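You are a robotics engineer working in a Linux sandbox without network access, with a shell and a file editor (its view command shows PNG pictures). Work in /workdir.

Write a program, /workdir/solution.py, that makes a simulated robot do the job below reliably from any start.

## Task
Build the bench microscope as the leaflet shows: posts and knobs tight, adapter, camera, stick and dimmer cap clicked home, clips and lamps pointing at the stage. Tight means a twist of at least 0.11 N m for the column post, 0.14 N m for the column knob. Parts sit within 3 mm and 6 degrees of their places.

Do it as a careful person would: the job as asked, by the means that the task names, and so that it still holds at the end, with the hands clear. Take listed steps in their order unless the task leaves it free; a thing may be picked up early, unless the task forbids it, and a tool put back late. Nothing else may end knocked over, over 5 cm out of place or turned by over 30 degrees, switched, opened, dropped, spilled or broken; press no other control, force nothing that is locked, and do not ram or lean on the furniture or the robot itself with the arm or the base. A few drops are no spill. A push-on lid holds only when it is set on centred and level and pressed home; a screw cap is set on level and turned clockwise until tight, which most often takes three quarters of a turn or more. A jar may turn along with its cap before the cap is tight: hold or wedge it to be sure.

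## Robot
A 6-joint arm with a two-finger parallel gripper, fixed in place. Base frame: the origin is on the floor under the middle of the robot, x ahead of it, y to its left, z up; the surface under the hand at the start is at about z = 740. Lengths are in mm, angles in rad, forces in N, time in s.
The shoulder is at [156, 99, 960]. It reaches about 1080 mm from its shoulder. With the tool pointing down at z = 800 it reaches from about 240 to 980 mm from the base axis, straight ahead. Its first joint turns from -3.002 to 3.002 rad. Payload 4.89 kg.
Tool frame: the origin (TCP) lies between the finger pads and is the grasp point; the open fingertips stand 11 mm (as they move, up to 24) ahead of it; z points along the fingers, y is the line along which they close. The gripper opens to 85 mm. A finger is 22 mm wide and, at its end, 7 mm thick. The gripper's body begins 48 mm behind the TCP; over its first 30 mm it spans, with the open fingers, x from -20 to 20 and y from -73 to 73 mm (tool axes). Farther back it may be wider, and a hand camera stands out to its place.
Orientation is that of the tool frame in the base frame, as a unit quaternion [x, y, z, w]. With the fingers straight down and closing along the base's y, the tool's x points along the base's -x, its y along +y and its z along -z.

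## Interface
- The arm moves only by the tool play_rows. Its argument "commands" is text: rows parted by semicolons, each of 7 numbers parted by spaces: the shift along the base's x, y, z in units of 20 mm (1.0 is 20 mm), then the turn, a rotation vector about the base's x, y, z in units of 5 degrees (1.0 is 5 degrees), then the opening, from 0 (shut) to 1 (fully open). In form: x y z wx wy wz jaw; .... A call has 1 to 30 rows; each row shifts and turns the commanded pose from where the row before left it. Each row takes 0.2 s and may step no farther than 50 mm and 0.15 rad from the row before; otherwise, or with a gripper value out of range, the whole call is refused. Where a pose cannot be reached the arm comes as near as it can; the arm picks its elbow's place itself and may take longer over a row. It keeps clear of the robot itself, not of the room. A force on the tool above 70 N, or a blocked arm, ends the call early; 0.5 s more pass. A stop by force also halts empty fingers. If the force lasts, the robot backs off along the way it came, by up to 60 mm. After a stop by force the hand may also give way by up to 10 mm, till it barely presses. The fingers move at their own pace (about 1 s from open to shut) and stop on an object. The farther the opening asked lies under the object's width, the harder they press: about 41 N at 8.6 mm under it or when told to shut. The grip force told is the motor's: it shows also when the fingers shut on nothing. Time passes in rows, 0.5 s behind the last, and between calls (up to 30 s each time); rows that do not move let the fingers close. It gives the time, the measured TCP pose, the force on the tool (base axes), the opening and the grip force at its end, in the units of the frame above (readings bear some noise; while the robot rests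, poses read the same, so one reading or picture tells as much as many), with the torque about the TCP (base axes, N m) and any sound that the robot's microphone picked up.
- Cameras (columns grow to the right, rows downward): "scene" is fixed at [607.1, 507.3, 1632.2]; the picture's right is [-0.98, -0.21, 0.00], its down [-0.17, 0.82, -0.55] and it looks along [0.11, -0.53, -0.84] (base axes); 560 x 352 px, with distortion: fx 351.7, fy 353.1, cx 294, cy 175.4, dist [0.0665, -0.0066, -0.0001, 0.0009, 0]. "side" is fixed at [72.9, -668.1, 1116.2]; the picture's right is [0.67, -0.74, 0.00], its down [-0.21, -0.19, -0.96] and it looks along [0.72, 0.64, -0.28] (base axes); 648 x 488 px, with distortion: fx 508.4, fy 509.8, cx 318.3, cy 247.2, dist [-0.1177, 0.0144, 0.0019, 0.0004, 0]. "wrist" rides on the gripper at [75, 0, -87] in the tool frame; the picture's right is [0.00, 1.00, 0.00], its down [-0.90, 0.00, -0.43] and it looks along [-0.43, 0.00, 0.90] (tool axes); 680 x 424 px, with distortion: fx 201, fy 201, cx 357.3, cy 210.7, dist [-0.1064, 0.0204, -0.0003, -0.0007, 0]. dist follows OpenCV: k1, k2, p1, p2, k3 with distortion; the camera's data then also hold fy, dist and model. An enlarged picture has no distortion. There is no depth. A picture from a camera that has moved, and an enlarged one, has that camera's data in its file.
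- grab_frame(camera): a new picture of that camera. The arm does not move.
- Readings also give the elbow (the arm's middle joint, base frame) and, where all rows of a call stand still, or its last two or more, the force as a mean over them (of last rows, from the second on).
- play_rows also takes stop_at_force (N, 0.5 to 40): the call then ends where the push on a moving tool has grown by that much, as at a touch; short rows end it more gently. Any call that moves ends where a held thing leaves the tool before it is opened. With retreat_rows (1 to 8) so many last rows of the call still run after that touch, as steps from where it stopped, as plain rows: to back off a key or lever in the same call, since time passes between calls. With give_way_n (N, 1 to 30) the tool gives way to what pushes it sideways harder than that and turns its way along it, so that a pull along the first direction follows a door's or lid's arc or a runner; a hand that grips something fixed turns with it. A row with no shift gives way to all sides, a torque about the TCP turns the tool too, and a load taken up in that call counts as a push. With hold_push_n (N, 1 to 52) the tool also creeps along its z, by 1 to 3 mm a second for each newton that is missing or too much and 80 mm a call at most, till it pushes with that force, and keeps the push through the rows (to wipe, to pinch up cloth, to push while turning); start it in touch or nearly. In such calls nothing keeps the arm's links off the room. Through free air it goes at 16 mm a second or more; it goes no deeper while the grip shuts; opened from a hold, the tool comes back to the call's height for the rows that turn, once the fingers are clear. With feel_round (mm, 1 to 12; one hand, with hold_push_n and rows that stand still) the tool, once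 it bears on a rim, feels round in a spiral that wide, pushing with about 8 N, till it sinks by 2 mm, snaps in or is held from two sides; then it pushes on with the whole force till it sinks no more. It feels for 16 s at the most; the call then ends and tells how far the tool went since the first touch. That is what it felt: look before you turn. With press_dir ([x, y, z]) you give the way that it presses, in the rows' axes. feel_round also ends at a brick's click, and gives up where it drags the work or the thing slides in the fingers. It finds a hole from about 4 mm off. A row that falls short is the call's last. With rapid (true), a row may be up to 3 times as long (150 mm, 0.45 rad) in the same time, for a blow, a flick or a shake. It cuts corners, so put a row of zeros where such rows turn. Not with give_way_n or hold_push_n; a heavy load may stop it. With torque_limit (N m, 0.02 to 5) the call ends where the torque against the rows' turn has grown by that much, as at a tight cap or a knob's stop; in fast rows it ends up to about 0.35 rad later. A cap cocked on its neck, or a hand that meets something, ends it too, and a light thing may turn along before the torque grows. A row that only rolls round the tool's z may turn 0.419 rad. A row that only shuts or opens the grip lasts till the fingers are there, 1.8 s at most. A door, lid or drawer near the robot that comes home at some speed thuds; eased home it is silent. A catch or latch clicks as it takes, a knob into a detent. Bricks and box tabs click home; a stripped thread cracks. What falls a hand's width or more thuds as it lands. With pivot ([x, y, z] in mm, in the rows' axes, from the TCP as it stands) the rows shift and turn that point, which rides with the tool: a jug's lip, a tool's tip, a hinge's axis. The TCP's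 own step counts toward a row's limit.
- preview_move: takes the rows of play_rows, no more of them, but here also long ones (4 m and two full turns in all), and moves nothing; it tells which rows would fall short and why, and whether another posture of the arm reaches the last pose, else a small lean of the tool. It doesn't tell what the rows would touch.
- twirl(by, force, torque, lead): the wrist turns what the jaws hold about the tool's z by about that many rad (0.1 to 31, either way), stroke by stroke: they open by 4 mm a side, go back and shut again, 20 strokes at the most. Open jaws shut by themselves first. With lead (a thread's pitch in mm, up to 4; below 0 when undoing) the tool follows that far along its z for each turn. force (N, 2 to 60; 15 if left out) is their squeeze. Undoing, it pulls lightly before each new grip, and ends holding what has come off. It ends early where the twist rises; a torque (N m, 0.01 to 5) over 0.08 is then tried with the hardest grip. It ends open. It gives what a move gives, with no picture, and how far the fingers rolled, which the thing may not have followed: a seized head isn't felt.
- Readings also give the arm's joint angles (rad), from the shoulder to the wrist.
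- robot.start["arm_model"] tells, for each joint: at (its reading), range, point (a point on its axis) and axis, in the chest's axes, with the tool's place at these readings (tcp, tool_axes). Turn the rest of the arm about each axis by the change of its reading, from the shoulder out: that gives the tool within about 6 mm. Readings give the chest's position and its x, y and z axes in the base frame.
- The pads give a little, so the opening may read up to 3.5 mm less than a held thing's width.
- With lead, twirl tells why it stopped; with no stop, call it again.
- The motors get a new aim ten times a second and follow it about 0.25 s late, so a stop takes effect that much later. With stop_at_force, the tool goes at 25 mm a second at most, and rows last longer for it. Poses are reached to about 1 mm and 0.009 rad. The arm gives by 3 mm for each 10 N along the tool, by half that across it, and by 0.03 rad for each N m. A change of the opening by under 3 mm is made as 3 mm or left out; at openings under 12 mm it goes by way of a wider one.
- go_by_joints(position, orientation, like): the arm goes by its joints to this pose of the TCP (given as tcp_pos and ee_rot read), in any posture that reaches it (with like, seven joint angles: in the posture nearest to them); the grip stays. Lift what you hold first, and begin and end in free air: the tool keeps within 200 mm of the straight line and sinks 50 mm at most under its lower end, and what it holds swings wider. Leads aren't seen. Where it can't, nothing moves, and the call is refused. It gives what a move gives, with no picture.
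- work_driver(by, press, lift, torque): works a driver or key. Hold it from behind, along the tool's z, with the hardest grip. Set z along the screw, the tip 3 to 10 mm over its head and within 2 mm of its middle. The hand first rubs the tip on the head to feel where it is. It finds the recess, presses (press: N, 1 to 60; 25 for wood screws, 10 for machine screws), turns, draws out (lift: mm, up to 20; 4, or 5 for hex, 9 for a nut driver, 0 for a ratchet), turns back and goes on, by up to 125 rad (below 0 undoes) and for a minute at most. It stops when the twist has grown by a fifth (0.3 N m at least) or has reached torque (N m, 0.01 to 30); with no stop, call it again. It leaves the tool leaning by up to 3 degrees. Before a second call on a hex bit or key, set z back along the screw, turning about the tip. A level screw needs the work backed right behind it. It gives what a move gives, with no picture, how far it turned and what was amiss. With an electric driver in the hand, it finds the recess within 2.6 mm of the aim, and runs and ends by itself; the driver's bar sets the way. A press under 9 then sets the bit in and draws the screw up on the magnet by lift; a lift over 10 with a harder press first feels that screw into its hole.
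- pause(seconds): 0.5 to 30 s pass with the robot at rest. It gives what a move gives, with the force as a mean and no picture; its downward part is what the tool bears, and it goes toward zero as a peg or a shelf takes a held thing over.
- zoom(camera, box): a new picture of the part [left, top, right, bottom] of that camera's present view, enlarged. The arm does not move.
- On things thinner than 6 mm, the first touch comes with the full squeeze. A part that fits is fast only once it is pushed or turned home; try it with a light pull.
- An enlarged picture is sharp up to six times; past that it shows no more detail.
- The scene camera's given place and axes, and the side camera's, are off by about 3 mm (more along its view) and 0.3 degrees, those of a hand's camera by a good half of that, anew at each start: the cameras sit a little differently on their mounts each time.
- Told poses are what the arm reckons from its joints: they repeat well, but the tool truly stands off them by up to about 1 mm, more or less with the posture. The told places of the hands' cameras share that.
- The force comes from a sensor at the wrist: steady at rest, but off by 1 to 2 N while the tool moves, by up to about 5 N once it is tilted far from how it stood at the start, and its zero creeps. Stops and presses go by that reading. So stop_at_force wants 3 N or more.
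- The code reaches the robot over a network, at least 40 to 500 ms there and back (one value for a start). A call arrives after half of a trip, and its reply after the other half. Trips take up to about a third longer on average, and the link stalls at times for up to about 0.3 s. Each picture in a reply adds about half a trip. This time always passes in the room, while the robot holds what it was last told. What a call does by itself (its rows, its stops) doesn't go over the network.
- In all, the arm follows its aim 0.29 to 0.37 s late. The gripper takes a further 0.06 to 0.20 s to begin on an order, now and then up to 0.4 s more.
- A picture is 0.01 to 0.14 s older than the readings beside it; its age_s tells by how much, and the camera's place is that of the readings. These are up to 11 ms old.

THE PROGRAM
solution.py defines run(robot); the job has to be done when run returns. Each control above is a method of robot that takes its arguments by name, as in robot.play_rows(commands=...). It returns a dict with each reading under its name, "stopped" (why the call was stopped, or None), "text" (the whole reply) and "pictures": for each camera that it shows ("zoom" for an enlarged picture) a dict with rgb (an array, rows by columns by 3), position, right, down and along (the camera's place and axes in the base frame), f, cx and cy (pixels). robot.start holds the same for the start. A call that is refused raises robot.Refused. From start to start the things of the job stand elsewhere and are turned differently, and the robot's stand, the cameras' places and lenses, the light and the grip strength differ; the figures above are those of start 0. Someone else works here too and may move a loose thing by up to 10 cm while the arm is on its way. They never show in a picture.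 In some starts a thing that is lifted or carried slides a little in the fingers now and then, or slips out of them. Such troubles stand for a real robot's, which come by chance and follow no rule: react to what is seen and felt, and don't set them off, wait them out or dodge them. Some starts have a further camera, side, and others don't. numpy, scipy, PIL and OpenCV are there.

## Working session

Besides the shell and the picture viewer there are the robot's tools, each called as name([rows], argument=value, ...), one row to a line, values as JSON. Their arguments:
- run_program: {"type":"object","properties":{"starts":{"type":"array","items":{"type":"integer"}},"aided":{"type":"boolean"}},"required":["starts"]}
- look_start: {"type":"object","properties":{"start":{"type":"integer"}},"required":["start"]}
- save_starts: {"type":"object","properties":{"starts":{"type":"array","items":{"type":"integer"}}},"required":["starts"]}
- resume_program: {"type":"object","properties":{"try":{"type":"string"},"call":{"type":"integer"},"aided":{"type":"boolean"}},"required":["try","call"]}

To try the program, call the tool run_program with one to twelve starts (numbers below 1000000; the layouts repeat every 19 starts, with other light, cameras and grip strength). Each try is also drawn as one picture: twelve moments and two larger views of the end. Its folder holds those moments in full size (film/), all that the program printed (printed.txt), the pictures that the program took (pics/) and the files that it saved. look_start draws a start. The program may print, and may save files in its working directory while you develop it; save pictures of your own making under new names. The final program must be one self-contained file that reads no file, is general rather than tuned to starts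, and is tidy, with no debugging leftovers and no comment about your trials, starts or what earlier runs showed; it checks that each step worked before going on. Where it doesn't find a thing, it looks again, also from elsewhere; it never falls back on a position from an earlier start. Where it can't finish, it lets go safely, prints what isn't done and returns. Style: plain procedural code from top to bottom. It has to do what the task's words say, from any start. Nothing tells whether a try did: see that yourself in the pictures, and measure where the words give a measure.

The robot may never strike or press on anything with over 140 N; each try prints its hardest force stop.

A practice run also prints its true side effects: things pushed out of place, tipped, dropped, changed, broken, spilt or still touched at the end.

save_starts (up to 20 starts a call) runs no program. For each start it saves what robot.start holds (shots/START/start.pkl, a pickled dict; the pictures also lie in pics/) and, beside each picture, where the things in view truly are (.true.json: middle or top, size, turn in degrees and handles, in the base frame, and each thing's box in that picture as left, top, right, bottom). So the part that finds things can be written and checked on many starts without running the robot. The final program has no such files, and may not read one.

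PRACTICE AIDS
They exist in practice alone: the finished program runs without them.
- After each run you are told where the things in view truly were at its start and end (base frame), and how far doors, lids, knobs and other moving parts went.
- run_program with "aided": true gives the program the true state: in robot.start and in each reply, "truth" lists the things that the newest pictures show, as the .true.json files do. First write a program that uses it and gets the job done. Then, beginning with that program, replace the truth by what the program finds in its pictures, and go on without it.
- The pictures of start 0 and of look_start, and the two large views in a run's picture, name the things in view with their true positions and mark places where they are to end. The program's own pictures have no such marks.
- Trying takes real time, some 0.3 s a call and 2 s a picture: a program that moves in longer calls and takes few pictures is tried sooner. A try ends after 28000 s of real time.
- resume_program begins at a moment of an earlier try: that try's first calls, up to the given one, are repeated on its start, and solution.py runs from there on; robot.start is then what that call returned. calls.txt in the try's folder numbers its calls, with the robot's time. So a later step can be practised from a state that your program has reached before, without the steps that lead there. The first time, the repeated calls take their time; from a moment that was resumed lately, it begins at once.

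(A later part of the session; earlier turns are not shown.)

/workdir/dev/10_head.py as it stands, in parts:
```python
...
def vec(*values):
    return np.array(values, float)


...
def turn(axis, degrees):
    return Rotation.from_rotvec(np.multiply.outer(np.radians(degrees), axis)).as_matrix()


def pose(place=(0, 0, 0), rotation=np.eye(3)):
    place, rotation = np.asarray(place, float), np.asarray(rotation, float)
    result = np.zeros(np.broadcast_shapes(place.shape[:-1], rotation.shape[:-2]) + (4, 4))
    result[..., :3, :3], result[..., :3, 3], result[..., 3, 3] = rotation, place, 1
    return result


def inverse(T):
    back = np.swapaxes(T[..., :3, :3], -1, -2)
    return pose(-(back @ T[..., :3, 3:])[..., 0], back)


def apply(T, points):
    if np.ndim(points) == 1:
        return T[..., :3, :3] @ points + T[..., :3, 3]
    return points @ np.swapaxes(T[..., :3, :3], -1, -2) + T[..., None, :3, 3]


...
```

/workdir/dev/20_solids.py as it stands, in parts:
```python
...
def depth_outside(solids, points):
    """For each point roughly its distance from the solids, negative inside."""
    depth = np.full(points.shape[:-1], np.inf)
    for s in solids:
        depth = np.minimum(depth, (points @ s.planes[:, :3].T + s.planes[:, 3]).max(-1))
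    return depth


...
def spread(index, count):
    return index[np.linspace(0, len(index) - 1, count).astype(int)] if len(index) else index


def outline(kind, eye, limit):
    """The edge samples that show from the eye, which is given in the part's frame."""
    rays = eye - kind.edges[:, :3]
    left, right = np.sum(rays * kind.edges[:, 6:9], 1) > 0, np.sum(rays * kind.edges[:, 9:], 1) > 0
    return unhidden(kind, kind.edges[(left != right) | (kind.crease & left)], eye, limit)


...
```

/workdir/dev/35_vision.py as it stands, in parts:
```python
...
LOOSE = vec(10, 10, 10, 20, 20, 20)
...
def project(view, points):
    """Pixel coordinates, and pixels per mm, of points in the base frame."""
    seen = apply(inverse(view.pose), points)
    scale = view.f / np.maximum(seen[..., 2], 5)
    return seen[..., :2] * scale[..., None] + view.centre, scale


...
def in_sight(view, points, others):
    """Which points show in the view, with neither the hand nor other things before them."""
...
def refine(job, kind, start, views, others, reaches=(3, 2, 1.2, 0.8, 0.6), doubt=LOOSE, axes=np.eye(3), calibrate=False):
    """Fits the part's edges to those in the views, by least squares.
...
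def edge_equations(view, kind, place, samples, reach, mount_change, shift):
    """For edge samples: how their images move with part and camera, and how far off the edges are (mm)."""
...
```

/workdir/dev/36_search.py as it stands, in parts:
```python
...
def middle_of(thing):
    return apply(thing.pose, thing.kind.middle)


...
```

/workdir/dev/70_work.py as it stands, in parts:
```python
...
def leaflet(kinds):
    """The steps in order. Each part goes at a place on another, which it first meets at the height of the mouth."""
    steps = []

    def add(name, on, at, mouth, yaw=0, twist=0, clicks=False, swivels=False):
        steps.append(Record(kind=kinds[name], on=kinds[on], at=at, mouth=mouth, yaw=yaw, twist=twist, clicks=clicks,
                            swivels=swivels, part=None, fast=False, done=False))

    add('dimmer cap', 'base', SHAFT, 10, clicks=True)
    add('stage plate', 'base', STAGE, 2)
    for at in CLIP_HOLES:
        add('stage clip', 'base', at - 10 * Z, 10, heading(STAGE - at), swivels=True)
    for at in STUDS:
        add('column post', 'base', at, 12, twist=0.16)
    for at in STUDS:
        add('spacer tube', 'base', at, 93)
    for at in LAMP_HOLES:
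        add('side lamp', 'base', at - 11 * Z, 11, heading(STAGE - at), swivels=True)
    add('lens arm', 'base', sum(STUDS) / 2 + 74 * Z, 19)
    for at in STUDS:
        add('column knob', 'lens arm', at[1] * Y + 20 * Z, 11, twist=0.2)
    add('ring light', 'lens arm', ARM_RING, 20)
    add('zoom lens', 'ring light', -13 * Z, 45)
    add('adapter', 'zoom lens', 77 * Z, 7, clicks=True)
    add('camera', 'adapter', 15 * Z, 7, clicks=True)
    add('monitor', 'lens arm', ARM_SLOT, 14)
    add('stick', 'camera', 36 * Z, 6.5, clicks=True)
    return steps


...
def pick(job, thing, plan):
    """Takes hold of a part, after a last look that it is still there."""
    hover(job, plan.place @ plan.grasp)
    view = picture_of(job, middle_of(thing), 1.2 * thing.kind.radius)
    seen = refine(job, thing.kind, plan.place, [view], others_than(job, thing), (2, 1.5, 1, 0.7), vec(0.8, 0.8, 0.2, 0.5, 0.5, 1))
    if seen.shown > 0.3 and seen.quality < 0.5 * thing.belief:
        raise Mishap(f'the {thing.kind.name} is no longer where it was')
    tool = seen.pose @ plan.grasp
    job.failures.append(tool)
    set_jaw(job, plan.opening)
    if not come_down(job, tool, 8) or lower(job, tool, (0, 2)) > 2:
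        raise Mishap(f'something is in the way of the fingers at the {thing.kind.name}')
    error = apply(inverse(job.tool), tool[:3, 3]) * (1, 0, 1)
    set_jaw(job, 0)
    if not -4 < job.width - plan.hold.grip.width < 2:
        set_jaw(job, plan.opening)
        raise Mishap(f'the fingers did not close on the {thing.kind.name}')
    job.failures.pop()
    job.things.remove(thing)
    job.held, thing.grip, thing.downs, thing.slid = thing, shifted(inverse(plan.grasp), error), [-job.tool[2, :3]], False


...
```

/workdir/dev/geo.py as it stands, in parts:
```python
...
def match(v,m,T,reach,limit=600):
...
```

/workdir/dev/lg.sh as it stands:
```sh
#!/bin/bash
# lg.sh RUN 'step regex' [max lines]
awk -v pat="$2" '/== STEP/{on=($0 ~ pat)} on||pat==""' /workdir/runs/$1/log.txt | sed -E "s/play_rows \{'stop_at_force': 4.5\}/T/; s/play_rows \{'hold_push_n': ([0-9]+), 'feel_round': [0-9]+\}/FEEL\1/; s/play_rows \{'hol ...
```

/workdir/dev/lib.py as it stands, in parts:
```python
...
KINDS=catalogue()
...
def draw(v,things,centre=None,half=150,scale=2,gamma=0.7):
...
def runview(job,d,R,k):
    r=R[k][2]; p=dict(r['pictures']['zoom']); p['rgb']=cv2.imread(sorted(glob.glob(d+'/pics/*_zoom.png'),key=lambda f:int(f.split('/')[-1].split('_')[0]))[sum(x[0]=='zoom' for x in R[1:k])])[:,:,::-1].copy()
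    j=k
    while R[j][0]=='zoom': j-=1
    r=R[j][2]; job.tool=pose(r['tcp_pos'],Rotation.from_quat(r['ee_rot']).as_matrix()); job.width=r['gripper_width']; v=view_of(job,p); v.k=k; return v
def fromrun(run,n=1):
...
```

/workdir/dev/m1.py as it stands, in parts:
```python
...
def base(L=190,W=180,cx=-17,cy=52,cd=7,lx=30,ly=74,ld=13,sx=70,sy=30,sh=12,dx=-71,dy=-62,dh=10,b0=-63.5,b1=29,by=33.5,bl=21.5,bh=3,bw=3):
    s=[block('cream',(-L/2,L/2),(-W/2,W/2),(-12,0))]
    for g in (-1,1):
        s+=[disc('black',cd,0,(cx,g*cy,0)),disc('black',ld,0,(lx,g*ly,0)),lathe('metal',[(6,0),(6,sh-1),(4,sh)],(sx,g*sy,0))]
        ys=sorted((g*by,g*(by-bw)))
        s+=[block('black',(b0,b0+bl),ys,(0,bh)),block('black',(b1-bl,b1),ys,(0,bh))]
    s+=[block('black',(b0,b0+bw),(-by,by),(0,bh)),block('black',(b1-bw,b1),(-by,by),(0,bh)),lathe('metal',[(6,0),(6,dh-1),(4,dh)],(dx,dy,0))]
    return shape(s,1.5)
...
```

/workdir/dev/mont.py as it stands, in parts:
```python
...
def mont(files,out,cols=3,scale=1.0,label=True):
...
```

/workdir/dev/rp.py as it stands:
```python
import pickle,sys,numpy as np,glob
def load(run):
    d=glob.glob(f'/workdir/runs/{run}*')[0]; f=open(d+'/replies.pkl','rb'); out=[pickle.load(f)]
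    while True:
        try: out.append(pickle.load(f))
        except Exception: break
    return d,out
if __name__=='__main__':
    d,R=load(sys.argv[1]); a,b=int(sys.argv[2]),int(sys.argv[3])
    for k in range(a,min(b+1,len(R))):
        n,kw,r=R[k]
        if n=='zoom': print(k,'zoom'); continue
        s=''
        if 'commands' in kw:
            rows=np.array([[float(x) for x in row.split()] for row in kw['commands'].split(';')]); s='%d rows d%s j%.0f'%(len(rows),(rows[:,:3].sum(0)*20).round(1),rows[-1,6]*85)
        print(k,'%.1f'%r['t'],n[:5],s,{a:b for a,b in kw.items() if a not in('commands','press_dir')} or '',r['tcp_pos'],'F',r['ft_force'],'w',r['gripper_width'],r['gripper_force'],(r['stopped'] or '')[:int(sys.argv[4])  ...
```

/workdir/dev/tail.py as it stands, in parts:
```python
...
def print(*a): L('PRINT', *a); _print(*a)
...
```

View /workdir/start0/pics/000_scene.png

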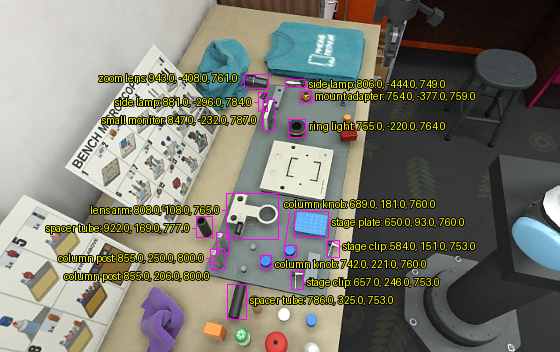

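```bash
cd /workdir/dev; export OMP_NUM_THREADS=1 OPENBLAS_NUM_THREADS=1; cat > /tmp/e.py <<'E'
from lib import *
job=fromrun('013_start1',2); B=job.base.pose
th=[t for t in job.found]
print([(t.kind.name,(t.pose[:3,3]-B[:3,3]).round(1).tolist()) for t in th if t.kind.name in('lens arm','ring light','zoom lens')])
lens=[t for t in th if t.kind.name=='zoom lens'][0]; oth=[t for t in th if t is not lens]
ims=[]
for ps in ((195,196),(198,199),(206,),(207,208,209)):
    vs=[runview(job,job.d,job.R,job.zooms[p-1]) for p in ps]
    for d in (LOOSE,vec(3,3,3,.1,.1,.1)):
        f=refine(job,lens.kind,B@pose((-18,0,60)),vs,oth,doubt=d); print(ps,(f.pose[:3,3]-B[:3,3]).round(1),(apply(f.pose,84*Z)-B[:3,3]).round(1),'%.2f'%f.quality)
    ims+=[draw(v,[f],apply(f.pose,60*Z),170,1.3) for v in vs]
mont.mont(ims,'/tmp/a.png',4,1)
E
PYTHONPATH=. python /tmp/e.py; cat mont.py
```

```text
import sys, cv2, numpy as np
def mont(files,out,cols=3,scale=1.0,label=True):
    ims=[cv2.imread(f) if isinstance(f,str) else f for f in files]
    h=max(i.shape[0] for i in ims); w=max(i.shape[1] for i in ims)
    o=[]
    for f,i in zip(files,ims):
        c=np.zeros((h,w,3),np.uint8); c[:i.shape[0],:i.shape[1]]=i
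        if scale!=1: c=cv2.resize(c,None,fx=scale,fy=scale,interpolation=cv2.INTER_AREA)
        if label and isinstance(f,str): cv2.putText(c,f.split('/')[-1][:-4],(3,14),0,0.5,(0,255,255),1)
        o.append(c)
    while len(o)%cols: o.append(np.zeros_like(o[0]))
    cv2.imwrite(out,np.vstack([np.hstack(o[k:k+cols]) for k in range(0,len(o),cols)]))
if __name__=='__main__':
    mont(sys.argv[4:],sys.argv[1],int(sys.argv[2]),float(sys.argv[3]))Traceback (most recent call last):
  File "/tmp/e.py", line 1, in <module>
    from lib import *
  File "/workdir/dev/lib.py", line 2, in <module>
    for _f in sorted(glob.glob('/workdir/dev/[0-9][0-9]_*.py')): exec(compile(open(_f).read(),_f,'exec'))
                                                                 ~~~~^^^^^^^^^^^^^^^^^^^^^^^^^^^^^^^^^^^^
  File "/workdir/dev/10_head.py", line 10, in <module>
    import cv2
ModuleNotFoundError: No module named 'cv2'
```

View /tmp/a.png

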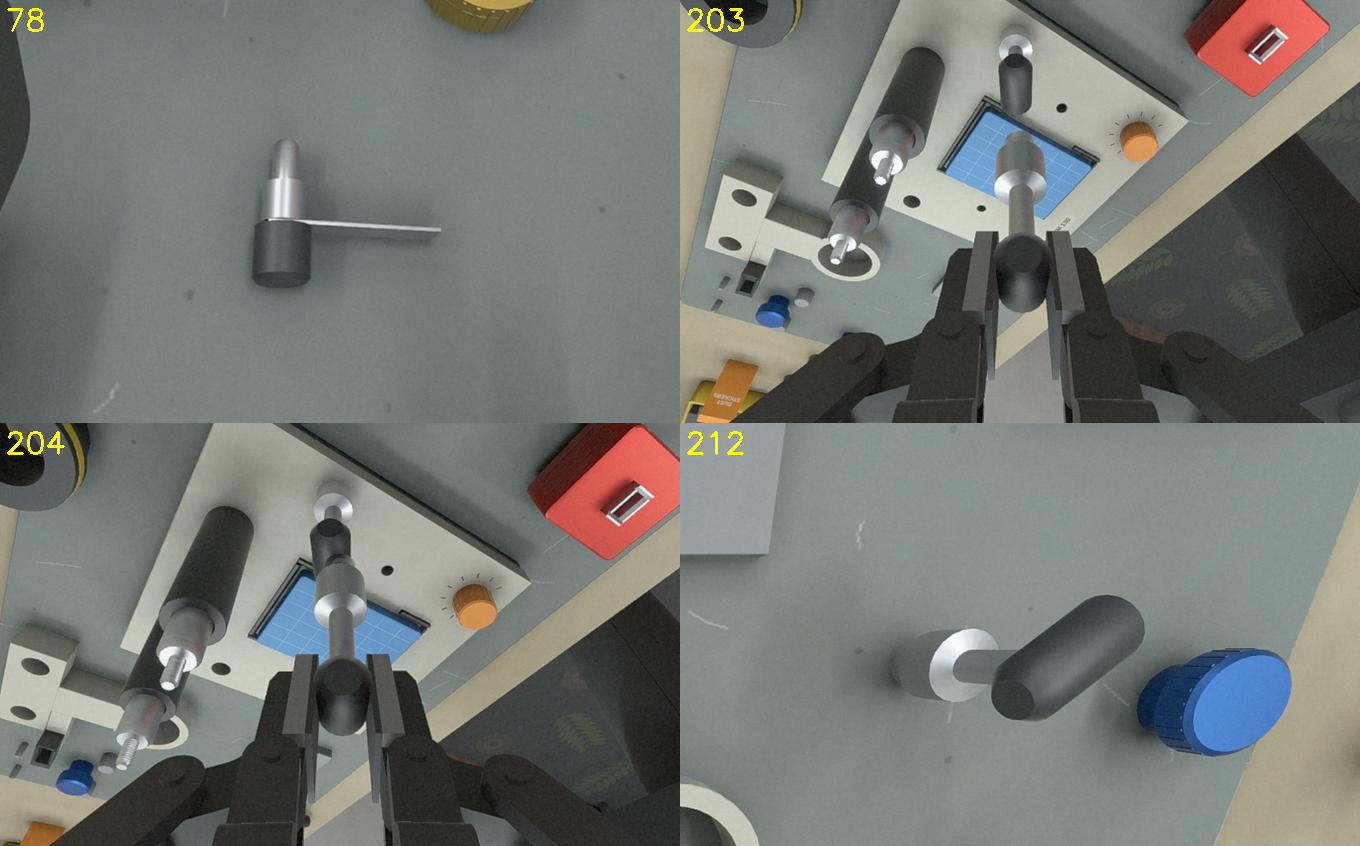

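```bash
cd /workdir/dev; export OMP_NUM_THREADS=1 OPENBLAS_NUM_THREADS=1; cp /tmp/e.py e.py; python e.py
```

```text
[('lens arm', [137.9, 164.4, -18.1]), ('ring light', [150.7, -40.5, -17.9]), ('zoom lens', [35.7, -183.2, -17.8])]Traceback (most recent call last):
  File "/workdir/dev/e.py", line 8, in <module>
    vs=[runview(job,job.d,job.R,job.zooms[p-1]) for p in ps]
                                ~~~~~~~~~^^^^^
IndexError: list index out of range
```

View /tmp/a.png

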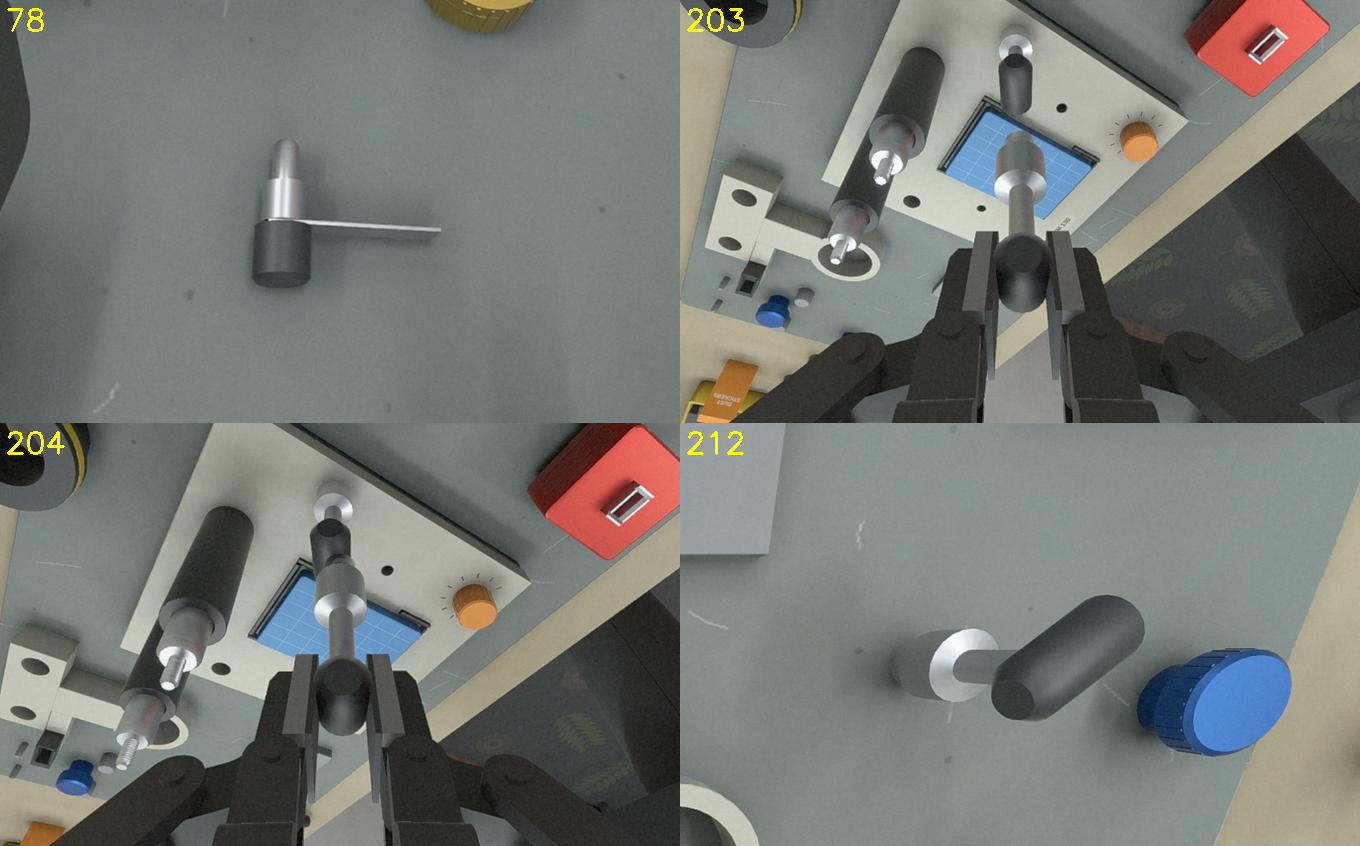

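```bash
cd /workdir/dev; export OMP_NUM_THREADS=1 OPENBLAS_NUM_THREADS=1; sed -i "s|d=glob.glob(f'/workdir/runs/{run}\*')\[0\]|d=sorted(glob.glob(f'/workdir/runs/{run}*'))[0]|" rp.py; python e.py
```

```text
[('lens arm', [68.0, -0.1, 74.0]), ('ring light', [-18.0, -0.1, 74.0]), ('zoom lens', [-18.0, -0.1, 61.0])]
(195, 196) [-17.3   0.4  59. ] [-19.    1.1 143. ] 0.59
(195, 196) [-18.6   0.9  59.1] [-18.6   0.9 143.1] 0.56
(198, 199) [-17.    0.8  59.3] [-19.1   0.6 143.2] 0.60
(198, 199) [-18.6   0.6  59.3] [-18.7   0.7 143.3] 0.57
(206,) [-20.9   0.2  59.9] [-17.    0.2 143.8] 0.30
(206,) [-18.1   0.4  59.8] [-18.1   0.4 143.8] 0.29
(207, 208, 209) [-19.2   7.1  59.5] [-19.2   0.8 143.3] 0.35
(207, 208, 209) [-19.1   2.   59.3] [-19.1   2.  143.3] 0.32
```

View /tmp/a.png

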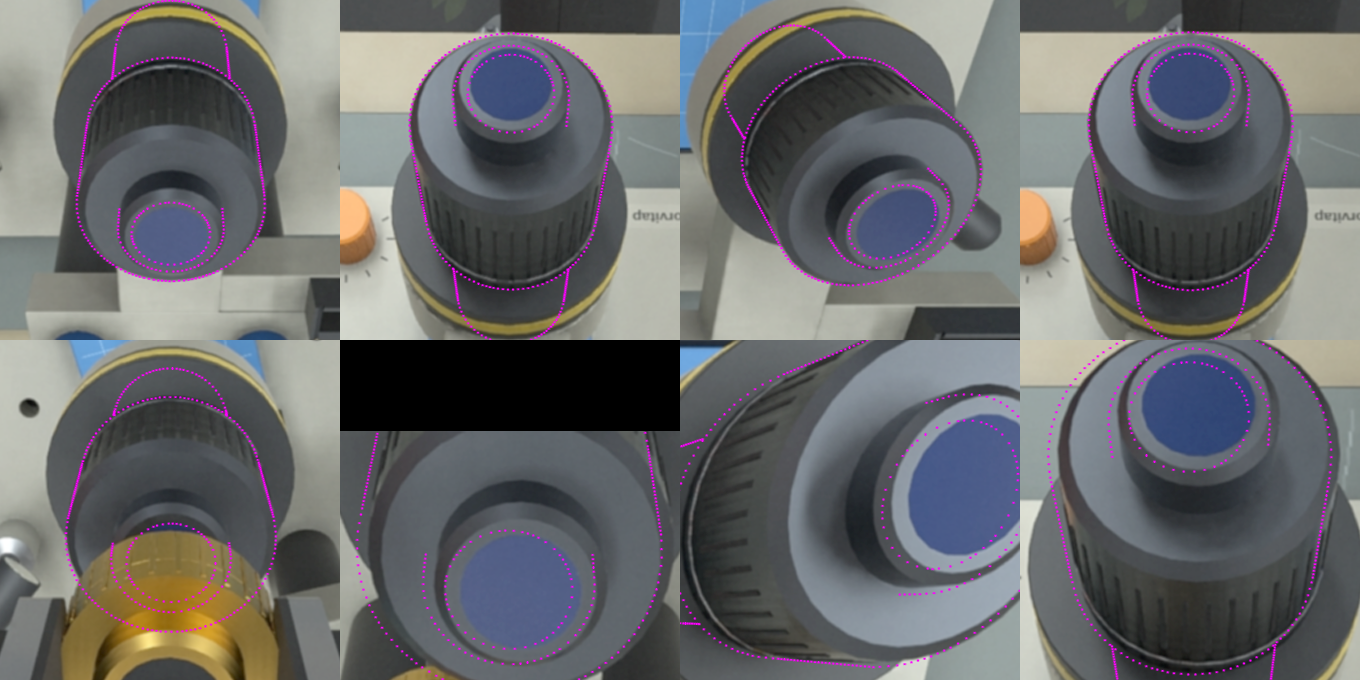

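```bash
cd /workdir/dev; export OMP_NUM_THREADS=1 OPENBLAS_NUM_THREADS=1; python rp.py 013_start1 677 688 | cut -c1-170; grep -h "cal 0" ../runs/013_start1/log.txt | tail -1; for s in 1 3 4 12; do grep -h "sink left" ../runs/013_start$s/log.txt | sed -E 's/.*sink left//; s/ F.*//; s/ +/ /g' | tr '\n' ';'; echo; done
```

```text
677 zoom
678 1451.5 play_ 3 rows d[ 0.  0. 61.] j0  [591.6, -353.2, 959.8] F [-0.1, -0.4, -1.6] w 33.9 40.2 
679 1454.5 play_ 11 rows d[ 10.6 281.    4.9] j0  [602.1, -71.6, 964.5] F [0.0, -0.6, -1.7] w 33.9 40.3 
680 1455.6 play_ 1 rows d[-0.2 -0.6  0. ] j0 {'stop_at_force': 4.5} [602.0, -71.6, 964.3] F [-0.1, -0.5, -1.4] w 33.9 40.5 
681 1456.9 play_ 2 rows d[-0.1 -0.6 -5.3] j0 {'stop_at_force': 4.5} [602.3, -72.7, 958.9] F [0.0, -0.6, -1.1] w 33.9 41.5 
682 zoom
683 zoom
684 1458.9 play_ 2 rows d[-0.4  0.6 -7.9] j0 {'stop_at_force': 4.5} [601.4, -72.0, 951.6] F [-0.2, -0.3, -1.3] w 33.9 40.4 
685 1460.2 play_ 2 rows d[ 0.5 -0.1 -7.6] j0 {'stop_at_force': 4.5} [602.5, -72.5, 943.0] F [0.0, -0.3, -1.1] w 33.9 40.4 
686 1462.1 play_ 5 rows d[ 0.  0. -6.] j0 {'stop_at_force': 4.5} [602.6, -72.5, 939.4] F [-0.3, -0.4, 1.8] w 33.9 41.0 
687 1463.8 play_ 5 rows d[ 0.  0. -5.] j0 {'stop_at_force': 4.5} [602.7, -72.7, 938.7] F [-0.1, -0.6, 0.5] w 33.9 40.7 stopped in row 5: the force on
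688 1481.3 play_ 3 rows d[0. 0. 0.] j0 {'hold_push_n': 12, 'feel_round': 5} [607.1, -71.9, 937.6] F [-2.9, -0.4, 5.9] w 33.5 41.0 
  92 c60 p30 cal 0.84 [619.9 -72.2 766.5] [ 1.1  1.3 -1. ]
 2.9 off [-1. -0.5]; -0.3 off [-0.7 0.7]; 3.4 off [0. 0.1]; 3.1 off [-0.1 0. ]; 0.1 off [-0.1 0.3]; 0.2 off [ 0.1 -0.2]; -0.6 off [0.4 0.1]; -3.1 off [3. 4.7]; 0.1 off [0.3 0.6]; 1.2 off [ 0.4 -0.2]; 4.0 off [ 1. -0.1]; 3.5 off [0.5 0.4]; -0.7 off [-0.2 0.2]; -0.4 off [0.3 0.1]; -1.9 off [-0.2 -0.5]; 0.9 off [12.2 2.1];
 1.3 off [ 0.3 -0. ]; 2.4 off [-0.9 0.4]; 1.4 off [-0.6 -0.6]; 2.9 off [-0.6 0.1]; 2.2 off [-0.8 -0. ]; 2.5 off [-0.5 1.2]; 1.6 off [-0.1 -0.3]; 2.1 off [ -8.5 -10. ]; 2.3 off [-0.6 -6. ]; 2.3 off [-5.6 -7.4]; 2.6 off [ 3.9 -10.8]; 2.5 off [ 0.6 -2.6]; 3.4 off [ 2.7 -2.3]; 2.8 off [-1.6 -4.7]; 3.5 off [6.3 8.5]; 2.8 off [ 1.9 -4.2];
 2.7 off [-0.3 0.3]; 2.6 off [-0.2 0.3]; 1.6 off [ 0.1 -1. ]; 1.8 off [ 0.2 -0. ]; 2.0 off [-0.1 0.2]; 1.9 off [-0.1 0.6]; 1.6 off [ 0. -0.1]; -1.2 off [0.6 0.2]; 3.2 off [0.4 0.2]; 0.1 off [ 0.1 -0.2]; 2.9 off [0.2 0.4]; -0.1 off [1.5 0.6]; 0.2 off [0.1 0.3]; -5.0 off [6.3 3.2]; -0.3 off [ 0. -0.3]; -0.6 off [0.3 0.5]; -0.5 off [ 1.3 -2.1]; 1.4 off [0.2 0.4]; 1.2 off [0.5 0.4]; 1.2 off [-0.2 0.4]; 1.0 off [0.1 0.6]; 1.2 off [ 0.1 -0.1]; -3.0 off [ 2.1 -0.8];
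 1.5 off [0.3 0.2]; 2.0 off [-0.3 0.2]; 3.4 off [-5.4 3.9]; 1.6 off [ 0.1 -0.9]; 1.6 off [ 0.7 -0. ]; 1.8 off [0.2 0.1]; 2.3 off [-0. 0.3]; 2.2 off [-3.5 -6.5]; 2.5 off [-5.5 2.6]; 2.5 off [-2.6 -9.9]; 2.3 off [7.1 0.8]; 2.1 off [-3.4 -6.7]; 2.6 off [ 5.2 -2.8];
```

```bash
cd /workdir/dev; export OMP_NUM_THREADS=1 OPENBLAS_NUM_THREADS=1; cat > e.py <<'E'
import rp,numpy as np
out=[]
for s in (1,3,4,12):
    d,R=rp.load('013_start%d'%s); prev=None; k=0; last=None
    for n,kw,r in R[1:]:
        if n=='zoom': continue
        p=np.array(r['tcp_pos'])
        if n=='play_rows' and kw.get('stop_at_force') and not r['stopped'] and prev is not None and abs(r['ft_force'][2])<9:
            rows=np.array([[float(x) for x in row.split()] for row in kw['commands'].split(';')]); c=rows[:,:3].sum(0)*20
            rad=p[:2]/np.linalg.norm(p[:2]); M=np.array([[rad[0],rad[1],0],[-rad[1],rad[0],0],[0,0,1]])
            du=M@(p-prev-c); out.append((k,*(M@c),*du,-c[2]/len(rows),*(last if last is not None else (0,0,0)))); last=du; k+=1
        else: k=0; last=None
        prev=p
o=np.array(out); np.set_printoptions(precision=2,suppress=True,linewidth=150)
for k in range(6):
    for lo,hi in ((-1,1.6),(1.6,3.1),(3.1,5)):
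        m=(o[:,0]==k)&(o[:,7]>lo)&(o[:,7]<=hi)
        if m.sum()>4: print(k,(lo,hi),m.sum(),'cmd sd',o[m,1:3].std(0),'du mean',o[m,4:7].mean(0),'sd',o[m,4:7].std(0),'slope on cmd',[round(np.polyfit(o[m,1+a],o[m,4+a],1)[0],2) if o[m,1+a].std()>.05 else None for a in (0,1)],'on last',[round(np.polyfit(o[m,8+a],o[m,4+a],1)[0],2) if o[m,8+a].std()>.05 else None for a in (0,1,2)])
E
python e.py 2>&1 | sed 's/np.float64//g'
```

```text
0 (-1, 1.6) 30 cmd sd [0.4  0.35] du mean [0.01 0.02 0.1 ] sd [0.39 0.34 0.37] slope on cmd [(-0.23), (0.12)] on last [None, None, None]
0 (3.1, 5) 110 cmd sd [0.55 0.58] du mean [ 0.08 -0.04  0.12] sd [0.47 0.5  0.88] slope on cmd [(0.01), (0.04)] on last [None, None, None]
1 (-1, 1.6) 9 cmd sd [0.43 0.23] du mean [ 0.16 -0.01  0.03] sd [0.53 0.32 0.3 ] slope on cmd [(1.13), (0.89)] on last [(-1.13), (-0.89), (-0.76)]
1 (1.6, 3.1) 6 cmd sd [0.51 0.37] du mean [0.07 0.06 1.32] sd [0.2  0.37 3.53] slope on cmd [(0.14), (-0.35)] on last [(-0.14), (0.35), (1.68)]
1 (3.1, 5) 122 cmd sd [0.45 0.49] du mean [ 0.03 -0.04  0.96] sd [0.44 0.38 2.87] slope on cmd [(0.14), (-0.01)] on last [(-0.14), (0.0), (2.15)]
2 (1.6, 3.1) 19 cmd sd [0.51 0.39] du mean [-0.02 -0.04 -0.05] sd [0.46 0.29 0.4 ] slope on cmd [(0.67), (0.18)] on last [(-0.67), (-0.18), (-0.74)]
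2 (3.1, 5) 106 cmd sd [0.53 0.36] du mean [-0.05  0.1   0.34] sd [0.39 0.4  2.48] slope on cmd [(0.21), (0.35)] on last [(-0.31), (-0.38), (1.94)]
3 (1.6, 3.1) 75 cmd sd [0.01 0.05] du mean [ 0.01  0.02 -0.08] sd [0.36 0.2  0.43] slope on cmd [None, None] on last [(-0.37), (-0.07), (-0.5)]
3 (3.1, 5) 42 cmd sd [0.58 0.38] du mean [ 0.01 -0.08  0.06] sd [0.42 0.42 0.42] slope on cmd [(0.46), (0.5)] on last [(-0.62), (-0.55), (-0.26)]
4 (-1, 1.6) 31 cmd sd [0. 0.] du mean [-0.01 -0.02  0.15] sd [0.31 0.24 0.56] slope on cmd [None, None] on last [(-0.31), (-0.3), (-0.68)]
4 (3.1, 5) 7 cmd sd [0.56 0.43] du mean [-0.15  0.08  0.08] sd [0.45 0.46 0.38] slope on cmd [(0.12), (0.18)] on last [(-0.12), (-0.18), (-0.53)]
5 (-1, 1.6) 11 cmd sd [0. 0.] du mean [ 0.39 -0.04  0.13] sd [0.56 0.14 0.26] slope on cmd [None, None] on last [(-0.73), (-0.2), (-0.25)]
5 (1.6, 3.1) 8 cmd sd [0. 0.] du mean [ 0.11 -0.08 -0.09] sd [0.23 0.18 0.31] slope on cmd [None, None] on last [(-0.09), (-0.35), (-0.32)]
```

```bash
cd /workdir/dev; ./lg.sh 013_start4 'plate|clip|lamp' 200 150 | grep -v "grip ok" | sed -E 's/last look //' | head -90; echo; ./lg.sh 013_start1 'lamp|plate' 100 150 | grep -v "grip ok"
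```

```text
c212 p55 == STEP stage plate cpu 36
c218 p58 inspect True 0.76 (-68.9 164.9 -10.5 t0 y2) moved 0.8 
c218 p58 plan 0.2s cost 2.6 w60 lean 0 open 70/70 tilt 0/0 at [ 0. 0. 21.9] to (-18.0 0.0 0.0 t0 y-0)
c226 p59 picked w 60.0 q0.90 s1.00 [ 0.3 0. -0. ] err [-0.1 0. -0.5]
c234 p62 sighted e0.61 s0.62 [ 1. -0.7 0. ]
c238 p62 T [-16.6 -0.3 22.8] F [0.3, -0.3, 0.5] w 60.0
c239 p62 FEEL12 [-16.5 -0.5 20.4] F [7.0, -7.4, 6.1] w 60.0 [[-0.5, -0.1, -0.5]]
c239 p62 sink left -1.2 off [0.6 0.2] F [ 7. -7.4 6.1]
c240 p62 PUSH1 [-17.2 0. 21. ] F [3.7, -6.6, 3.5] w 60.0
c240 p62 fasten True
c247 p64 inspect True 0.85 (-16.6 0.3 7.7 t179 y-180) moved 1.0 misfit 1.3 -0.3 0.5 0.5
c247 p64 == STEP stage clip cpu 36
c253 p67 inspect True 0.70 (-60.5 311.0 -10.9 t90 y127) moved 1.2 
c253 p67 plan 0.1s None
c253 p67 plan 0.2s cost 10.6 w10 lean 270 open 20/20 tilt 4/4 at [ 0. 21.5 5.7] to (-27.3 -241.7 -11.5 t90 y-86)
c261 p68 picked w 9.9 q0.74 s1.00 [-0.3 0.2 -0. ] err [ 0.3 0. -0. ]
c270 p70 T [ -33.3 -244.3 10.3] F [-0.3, 0.4, 1.0] w 9.9
c279 p73 inspect True 0.68 (-27.4 -242.3 -11.1 t91 y-86) moved 0.1 
c279 p73 plan 0.3s cost 13.6 w13 lean 330 open 23/23 tilt 61/30 at [-4.7 17.7 41.1] to (-18.0 -52.0 -10.0 t0 y-150)
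c285 p74 PRINT stage clip: something is in the way of the fingers at the stage clip; trying again
c293 p77 inspect True 0.68 (-27.5 -242.3 -10.9 t91 y-86) moved 0.2 
c293 p77 plan 0.3s cost 15.9 w13 lean 330 open 23/23 tilt 61/30 at [-4.7 17.7 41.1] to (-18.0 -52.0 -10.0 t0 y-150)
c299 p78 PRINT stage clip: something is in the way of the fingers at the stage clip; trying again
c307 p81 inspect True 0.68 (-27.4 -242.3 -10.7 t91 y-86) moved 0.2 
c307 p81 plan 0.3s cost 18.3 w13 lean 330 open 23/23 tilt 61/30 at [-4.7 17.7 41.1] to (-18.0 -52.0 -10.0 t0 y-150)
c313 p82 PRINT stage clip: something is in the way of the fingers at the stage clip; trying again
c321 p85 inspect True 0.68 (-27.5 -242.3 -10.8 t91 y-86) moved 0.2 
c321 p85 plan 0.3s cost 20.9 w13 lean 330 open 23/23 tilt 61/30 at [-4.7 17.7 41.1] to (-18.0 -52.0 -10.0 t0 y-150)
c327 p86 PRINT stage clip: something is in the way of the fingers at the stage clip; trying again
c335 p89 inspect True 0.68 (-27.5 -242.5 -11.0 t91 y-86) moved 0.3 
c335 p89 plan 0.3s cost 23.6 w13 lean 330 open 23/23 tilt 61/30 at [-4.7 17.7 41.1] to (-18.0 -52.0 -10.0 t0 y-150)
c341 p90 PRINT stage clip: something is in the way of the fingers at the stage clip; trying again
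c349 p93 inspect True 0.67 (-27.5 -242.3 -10.9 t91 y-86) moved 0.2 
c349 p93 plan 0.3s cost 26.0 w13 lean 330 open 23/23 tilt 61/30 at [-4.7 17.7 41.1] to (-18.0 -52.0 -10.0 t0 y-150)
c355 p94 PRINT stage clip: something is in the way of the fingers at the stage clip; trying again
c356 p94 == STEP stage clip cpu 40
c363 p97 inspect True 0.69 (-27.5 -242.2 -10.9 t91 y-86) moved 0.1 
c363 p97 plan 0.2s cost 11.3 w13 lean 330 open 23/23 tilt 61/30 at [-4.7 17.7 41.1] to (-18.0 52.0 -10.0 t0 y-90)
c369 p98 PRINT stage clip: something is in the way of the fingers at the stage clip; trying again
c377 p101 inspect True 0.68 (-27.5 -242.2 -10.8 t91 y-86) moved 0.1 
c377 p101 plan 0.2s cost 13.8 w13 lean 330 open 23/23 tilt 61/30 at [-4.7 17.7 41.1] to (-18.0 52.0 -10.0 t0 y-90)
c383 p102 PRINT stage clip: something is in the way of the fingers at the stage clip; trying again
c391 p105 inspect True 0.69 (-27.5 -242.1 -11.2 t90 y-86) moved 0.4 
c391 p105 plan 0.2s cost 16.5 w13 lean 330 open 23/23 tilt 61/30 at [-4.7 17.7 41.1] to (-18.0 52.0 -10.0 t0 y-90)
c397 p106 PRINT stage clip: something is in the way of the fingers at the stage clip; trying again
c405 p109 inspect True 0.68 (-27.5 -242.2 -10.9 t91 y-86) moved 0.3 
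c405 p109 plan 0.2s cost 18.9 w13 lean 330 open 23/23 tilt 61/30 at [-4.7 17.7 41.1] to (-18.0 52.0 -10.0 t0 y-90)
c412 p110 PRINT stage clip: something is in the way of the fingers at the stage clip; trying again
c420 p113 inspect True 0.69 (-27.5 -242.2 -11.0 t90 y-86) moved 0.1 
c420 p113 plan 0.2s cost 21.3 w13 lean 330 open 23/23 tilt 61/30 at [-4.7 17.7 41.1] to (-18.0 52.0 -10.0 t0 y-90)
c427 p114 PRINT stage clip: something is in the way of the fingers at the stage clip; trying again
c435 p117 inspect True 0.68 (-27.4 -242.2 -11.1 t90 y-86) moved 0.2 
c435 p117 plan 0.2s cost 23.9 w13 lean 330 open 23/23 tilt 61/30 at [-4.7 17.7 41.1] to (-18.0 52.0 -10.0 t0 y-90)
c441 p118 PRINT stage clip: something is in the way of the fingers at the stage clip; trying again
c449 p121 inspect True 0.70 (-27.5 -242.3 -10.7 t91 y-86) moved 0.2 
c449 p121 plan 0.2s cost 26.6 w13 lean 330 open 23/23 tilt 62/30 at [-4.7 17.7 41.1] to (-18.0 52.0 -10.0 t0 y-90)
c455 p122 PRINT stage clip: something is in the way of the fingers at the stage clip; trying again
c617 p161 == STEP side lamp cpu 49
c623 p164 inspect True 0.70 (181.3 -182.4 -25.9 t1 y-68) moved 0.6 
c623 p164 plan 1.3s cost 3.7 w16 lean 15 open 26/26 tilt 16/15 at [ 0.5 0. 74.3] to (29.9 -74.0 -11.0 t0 y123)
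c631 p165 picked w 15.9 q0.78 s1.00 [-0.4 0.3 -0. ] err [0.7 0. 0.6]
c639 p168 sighted e0.63 s0.34 [1.3 0.2 0. ]
c642 p168 T [ 30.7 -72.7 73.3] F [0.6, -0.6, 0.2] w 15.9
c643 p168 FEEL12 [ 37. -69.9 59. ] F [-6.6, 2.9, 9.4] w 15.7 [[5.9, 3.5, -3.9]]
c643 p168 sink left -5.0 off [6.3 3.2] F [-6.6 2.9 9.4]
c653 p171 inspect False 0.70 (36.7 -70.4 -16.0 t1 y124) moved 0.0 misfit 7.6 -5.0 0.7 0.7
c703 p196 STOCK cpu 11 plate:0.85 post:0.68 post:0.70 tube:0.81 tube:0.82 lamp:0.65 arm:0.73 camera:0.58 monitor:0.62 light:0.69 lens:0.65 adapter:0.6
c709 p199 inspect True 0.68 (164.1 -325.5 -17.6 t1 y-48) moved 0.2 
c709 p199 plan 0.4s cost 3.2 w16 lean 345 open 26/26 tilt 16/15 at [ 0.8 0. 73.1] to (29.9 -74.0 -11.0 t0 y123)
c717 p200 picked w 15.9 q0.73 s1.00 [ 0.2 -0.1 -0. ] err [ 0.1 0. -0.1]
c722 p201 T [ 30.1 -73. 133.1] F [0.2, 0.3, 1.3] w 15.9
c728 p203 T [ 28.8 -73.4 132.6] F [0.4, 0.0, 0.9] w 15.9
c734 p205 T [ 30.1 -72.7 133. ] F [0.2, 0.7, 0.8] w 15.9
c740 p207 T [ 29.3 -72.6 132.4] F [0.3, 0.5, 0.8] w 15.9
c741 p208 PRINT side lamp: the side lamp cannot be brought to its place; trying again
c748 p209 T [ -9.9 238.3 55.5] F [0.3, 0.1, 0.6] w 15.9
c758 p212 inspect True 0.65 (-9.3 236.4 -17.5 t1 y123) moved 1.1 
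c758 p212 plan 0.5s cost 3.1 w16 lean 15 open 26/26 tilt 16/15 at [ 0.8 0. 73.1] to (29.9 -74.0 -11.0 t0 y123)
c766 p213 picked w 15.9 q0.77 s1.00 [ 0.1 -0.3 -0. ] err [-0.2 0. 0.6]
c771 p214 T [ 30. -73.7 132.7] F [0.3, 0.5, 0.8] w 15.9
c777 p216 T [ 29. -72.8 132.8] F [-0.1, -0.1, 1.2] w 15.9
c783 p218 T [ 29.3 -73.3 132.5] F [0.0, 0.4, 1.4] w 15.9
c789 p220 T [ 29.2 -72.4 132.5] F [0.0, 0.3, 1.2] w 15.9
c790 p221 PRINT side lamp: the side lamp cannot be brought to its place; trying again
c797 p222 T [-10.3 238.7 56.1] F [0.2, 0.4, 1.3] w 15.9
c807 p225 inspect True 0.65 (-9.5 238.0 -17.2 t1 y123) moved 1.3 
c807 p225 plan 0.5s cost 3.1 w16 lean 15 open 26/26 tilt 16/15 at [ 0.8 0. 73.1] to (29.9 -74.0 -11.0 t0 y123)
c815 p226 picked w 15.9 q0.72 s1.00 [ 0. -0.3 -0. ] err [-0.2 0. -0. ]
c820 p227 T [ 28.8 -72.9 132.7] F [-0.2, 0.3, 0.8] w 15.9
c826 p229 T [ 28.8 -73.3 132.7] F [0.3, 0.5, 1.6] w 15.9

c98 p39 == STEP stage plate cpu 31
c104 p42 inspect True 0.80 (-69.9 165.4 -2.8 t180 y-178) moved 0.5 
c104 p42 plan 0.3s cost 4.5 w60 lean 180 open 70/70 tilt 0/0 at [ 26.1 0. -15.1] to (-18.0 0.0 8.0 t180 y-0)
c112 p43 picked w 60.1 last look q0.88 s1.00 [0.8 0.1 0. ] err [ 0.1 0. -0. ]
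c120 p46 sighted e0.79 s0.39 [ 0.1 -0.5 0. ]
c124 p46 T [ 8.5 -0.4 24.1] F [0.0, -0.1, 0.0] w 60.1
c125 p46 FEEL12 [ 7.6 0.4 22.5] F [-0.1, -0.5, 0.2] w 60.1 sank[[-0.9, 0.8, -1.2]]
c126 p46 sink left -0.3 off [-0.7 0.7] F [-0.1 -0.3 -0.4]
c133 p48 inspect True 0.89 (-17.7 0.7 7.7 t180 y-0) moved 0.9 misfit 0.7 -0.3 0.4 -0.1
c374 p126 == STEP side lamp cpu 44
c380 p129 inspect True 0.68 (25.2 -233.4 -17.5 t1 y87) moved 0.5 
c380 p129 plan 0.7s cost 3.2 w16 lean 30 open 26/26 tilt 31/30 at [-2.8 0. 72.6] to (29.9 -74.0 -11.0 t0 y123)
c388 p130 picked w 16.0 last look q0.81 s1.00 [-0.1 -0.2 -0.1] err [-0. 0. 0.2]
c396 p133 sighted e0.82 s0.37 [ 0.3 -0.1 -0. ]
c401 p133 sink left -0.6 off [0.4 0.1] F [1.8 0.6 0.4]
c409 p135 inspect True 0.73 (30.5 -73.5 -11.1 t1 y123) moved 0.7 misfit 0.8 -0.1 1.3 -0.2
c409 p135 == STEP side lamp cpu 45
c415 p138 inspect True 0.69 (61.1 -269.5 -17.4 t1 y100) moved 0.3 
c415 p138 plan 0.4s cost 3.1 w16 lean 15 open 26/26 tilt 16/15 at [ 0.8 0. 73.1] to (30.1 74.0 -11.0 t0 y-123)
c423 p139 picked w 16.0 last look q0.72 s1.00 [ 0.1 -0.4 -0.1] err [0.3 0. 0.5]
c432 p142 sighted e0.93 s0.35 [0.2 0.1 0. ]
c435 p142 T [30. 73.3 72.3] F [0.3, -0.2, -1.4] w 16.0
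c436 p142 FEEL12 [32.9 78.3 59.6] F [-5.8, -2.2, 5.2] w 15.6 [[2.9, 4.8, -2.4]]
c436 p142 sink left -3.1 off [3. 4.7] F [-5.8 -2.2 5.2]
c452 p148 inspect True 0.77 (30.6 74.5 -11.8 t1 y-124) moved 4.8 misfit 0.8 -0.8 1.1 -0.7
```

```bash
cd /workdir/dev; export OMP_NUM_THREADS=1 OPENBLAS_NUM_THREADS=1; cat > dims.py <<'E'
# dims.py 'run,run' name... : per-solid residuals from the close views of upright parts resting at known heights
from lib import *
import re
def cases(run):
    job=fromrun(run,1); B=job.base.pose; name=None; lastp=0
    for l in open(job.d+'/log.txt'):
        m=re.match(r' *\d+ c(\d+) p(\d+) (.*)',l)
        if not m: continue
        p,s=int(m[2]),m[3]
        if s.startswith('== STEP'): name=s[8:].rsplit(' cpu',1)[0]
        q=re.match(r'inspect True \S+ \((\S+) (\S+) (\S+) t(\d+) y(\S+)\)',s)
        if q: yield job,name,list(range(max(lastp+1,p-2),p+1)),vec(*map(float,q.groups()[:3])),float(q[4]),float(q[5]),'misfit' in s
        lastp=p
if __name__=='__main__':
  names=sys.argv[2:]; acc={}; ims=[]
  for run in sys.argv[1].split(','):
    for job,name,ps,p,tilt,yaw,home in cases(run):
        if name not in names or 4<tilt<176: continue
        k=KINDS[name]; B=job.base.pose; vs=[runview(job,job.d,job.R,job.zooms[i-1]) for i in ps]
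        if tilt>90: p=p-8*Z
        T=pose(B[:3,3]+p,turn(Z,yaw)); lv=min((-26,-18,-10,-4,0) if not home else (0,-10,-11,74,94,p[2]+1.5) if name not in('zoom lens','adapter','camera','stick') else (p[2],),key=lambda z:abs(z-p[2]))
        if name=='dimmer cap' and home: continue
        free=refine(job,k,T,vs,[],(2,1.2,.8,.6),vec(3,3,3,.05,.05,3)); T[2,3]=B[2,3]+lv
        f=refine(job,k,T,vs,[],(2,1.2,.8,.6),vec(3,3,.01,.05,.05,3))
        print(run,name,ps,'level',lv,'free z %+.1f q %.2f/%.2f'%(free.pose[2,3]-T[2,3],free.quality,f.quality))
        ims+=[draw(v,[f],middle_of(f),170,150/k.radius/project(v,middle_of(f))[1]) for v in vs]
        for v in vs:
            s=outline(k,apply(inverse(f.pose),v.pose[:3,3]),600); s=s[in_sight(v,apply(f.pose,s[:,:3]),[])]
            if len(s)<5: continue
            J,d,c,sg=edge_equations(v,k,f.pose,s,1.5,np.zeros(6),np.zeros(3)); n=J[:,:3]@f.pose[:3,:3]
            own=np.argmin([np.abs(depth_outside([b],s[:,:3]))+1e-3*b.radius/100 for b in k.solids],0)
            for j,b in enumerate(k.solids):
                m=own==j; lo,hi=b.corners.min(0),b.corners.max(0); u=(s[m,:3]-lo)/(hi-lo)
                acc.setdefault((k.name,j),[]).append(np.column_stack([n[m]*(1-u),n[m]*u,d[m],c[m]]))
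  for (name,j),r in sorted(acc.items()):
    r=np.vstack(r); A,d,c=r[:,:6],r[:,6],r[:,7]; x=np.zeros(6)
    if len(r)<10: continue
    for it in range(20):
        w=c/(1+((d-A@x)/max(0.25,1-it/10))**2)**2; x=np.linalg.solve(A.T@(A*w[:,None])+2*np.eye(6),A.T@(w*d))
    b=KINDS[name].solids[j]; lo,hi=b.corners.min(0),b.corners.max(0)
    print(name,j,b.stuff,' '.join('%.1f(%+.1f)..%.1f(%+.1f)'%(lo[a],x[a],hi[a],x[3+a]) for a in range(3)),'in %.2f'%w.mean())
  if ims: mont.mont(spread(np.array(ims),min(len(ims),12)),'/tmp/a.png',4,1)
E
python dims.py 013_start1,013_start4,012_start1 'dimmer cap' 'stage plate' 'zoom lens' adapter
```

```text
013_start1 dimmer cap [31, 32, 33] level -18 free z +1.2 q 0.73/0.70
013_start1 stage plate [40, 41, 42] level -10 free z -0.9 q 0.87/0.82
013_start1 stage plate [47, 48] level 0 free z -0.3 q 0.84/0.83
013_start1 zoom lens [188, 189, 190] level -18 free z -1.1 q 0.57/0.50
013_start1 zoom lens [195, 196] level 59.1 free z -0.1 q 0.55/0.55
013_start1 zoom lens [198, 199] level 60.1 free z +0.4 q 0.42/0.42
013_start1 adapter [200, 201, 202] level -18 free z +0.7 q 0.60/0.60
013_start4 dimmer cap [31, 32, 33] level -18 free z +1.5 q 0.68/0.60
013_start4 stage plate [56, 57, 58] level -10 free z -0.6 q 0.85/0.81
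013_start4 stage plate [63, 64] level 0 free z -0.3 q 0.81/0.83
012_start1 dimmer cap [30, 31, 32] level -18 free z +1.5 q 0.77/0.70
012_start1 stage plate [39, 40, 41] level -10 free z -0.8 q 0.88/0.82
012_start1 stage plate [46, 47] level 0 free z -0.5 q 0.88/0.86
adapter 0 gold -17.0(-0.1)..17.0(-0.1) -17.0(-0.1)..17.0(-0.1) 0.0(+0.3)..15.0(+0.3) in 0.49
adapter 1 gold -11.5(-0.2)..11.5(-0.1) -11.5(+0.0)..11.5(-0.1) 15.0(+0.0)..22.0(+0.0) in 0.61
adapter 2 any -8.5(+0.4)..8.5(-0.6) -8.5(+0.2)..8.5(-0.6) 21.9(+0.0)..22.1(+0.5) in 0.49
dimmer cap 0 orange -10.8(-0.1)..10.8(+0.3) -10.8(-0.3)..10.8(+0.1) 0.0(+0.7)..16.0(+0.4) in 0.60
stage plate 0 sky -42.0(+0.1)..42.0(-0.2) -30.0(+0.2)..30.0(-0.1) 0.0(+0.6)..8.0(+0.0) in 0.63
zoom lens 0 black -21.0(-0.0)..21.0(+0.0) -21.0(-0.1)..21.0(+0.0) 45.0(+0.4)..77.0(-0.2) in 0.37
zoom lens 1 black -16.0(+0.1)..16.0(-0.1) -16.0(+0.1)..16.0(-0.2) 0.0(-0.0)..45.0(-0.0) in 0.37
zoom lens 2 black -11.5(-0.0)..11.5(-0.0) -11.5(+0.1)..11.5(+0.0) 77.0(+0.0)..84.0(+0.3) in 0.41
zoom lens 3 any -8.5(+0.5)..8.5(-0.2) -8.5(+0.4)..8.5(-0.3) 83.9(+0.0)..84.1(+0.5) in 0.30
```

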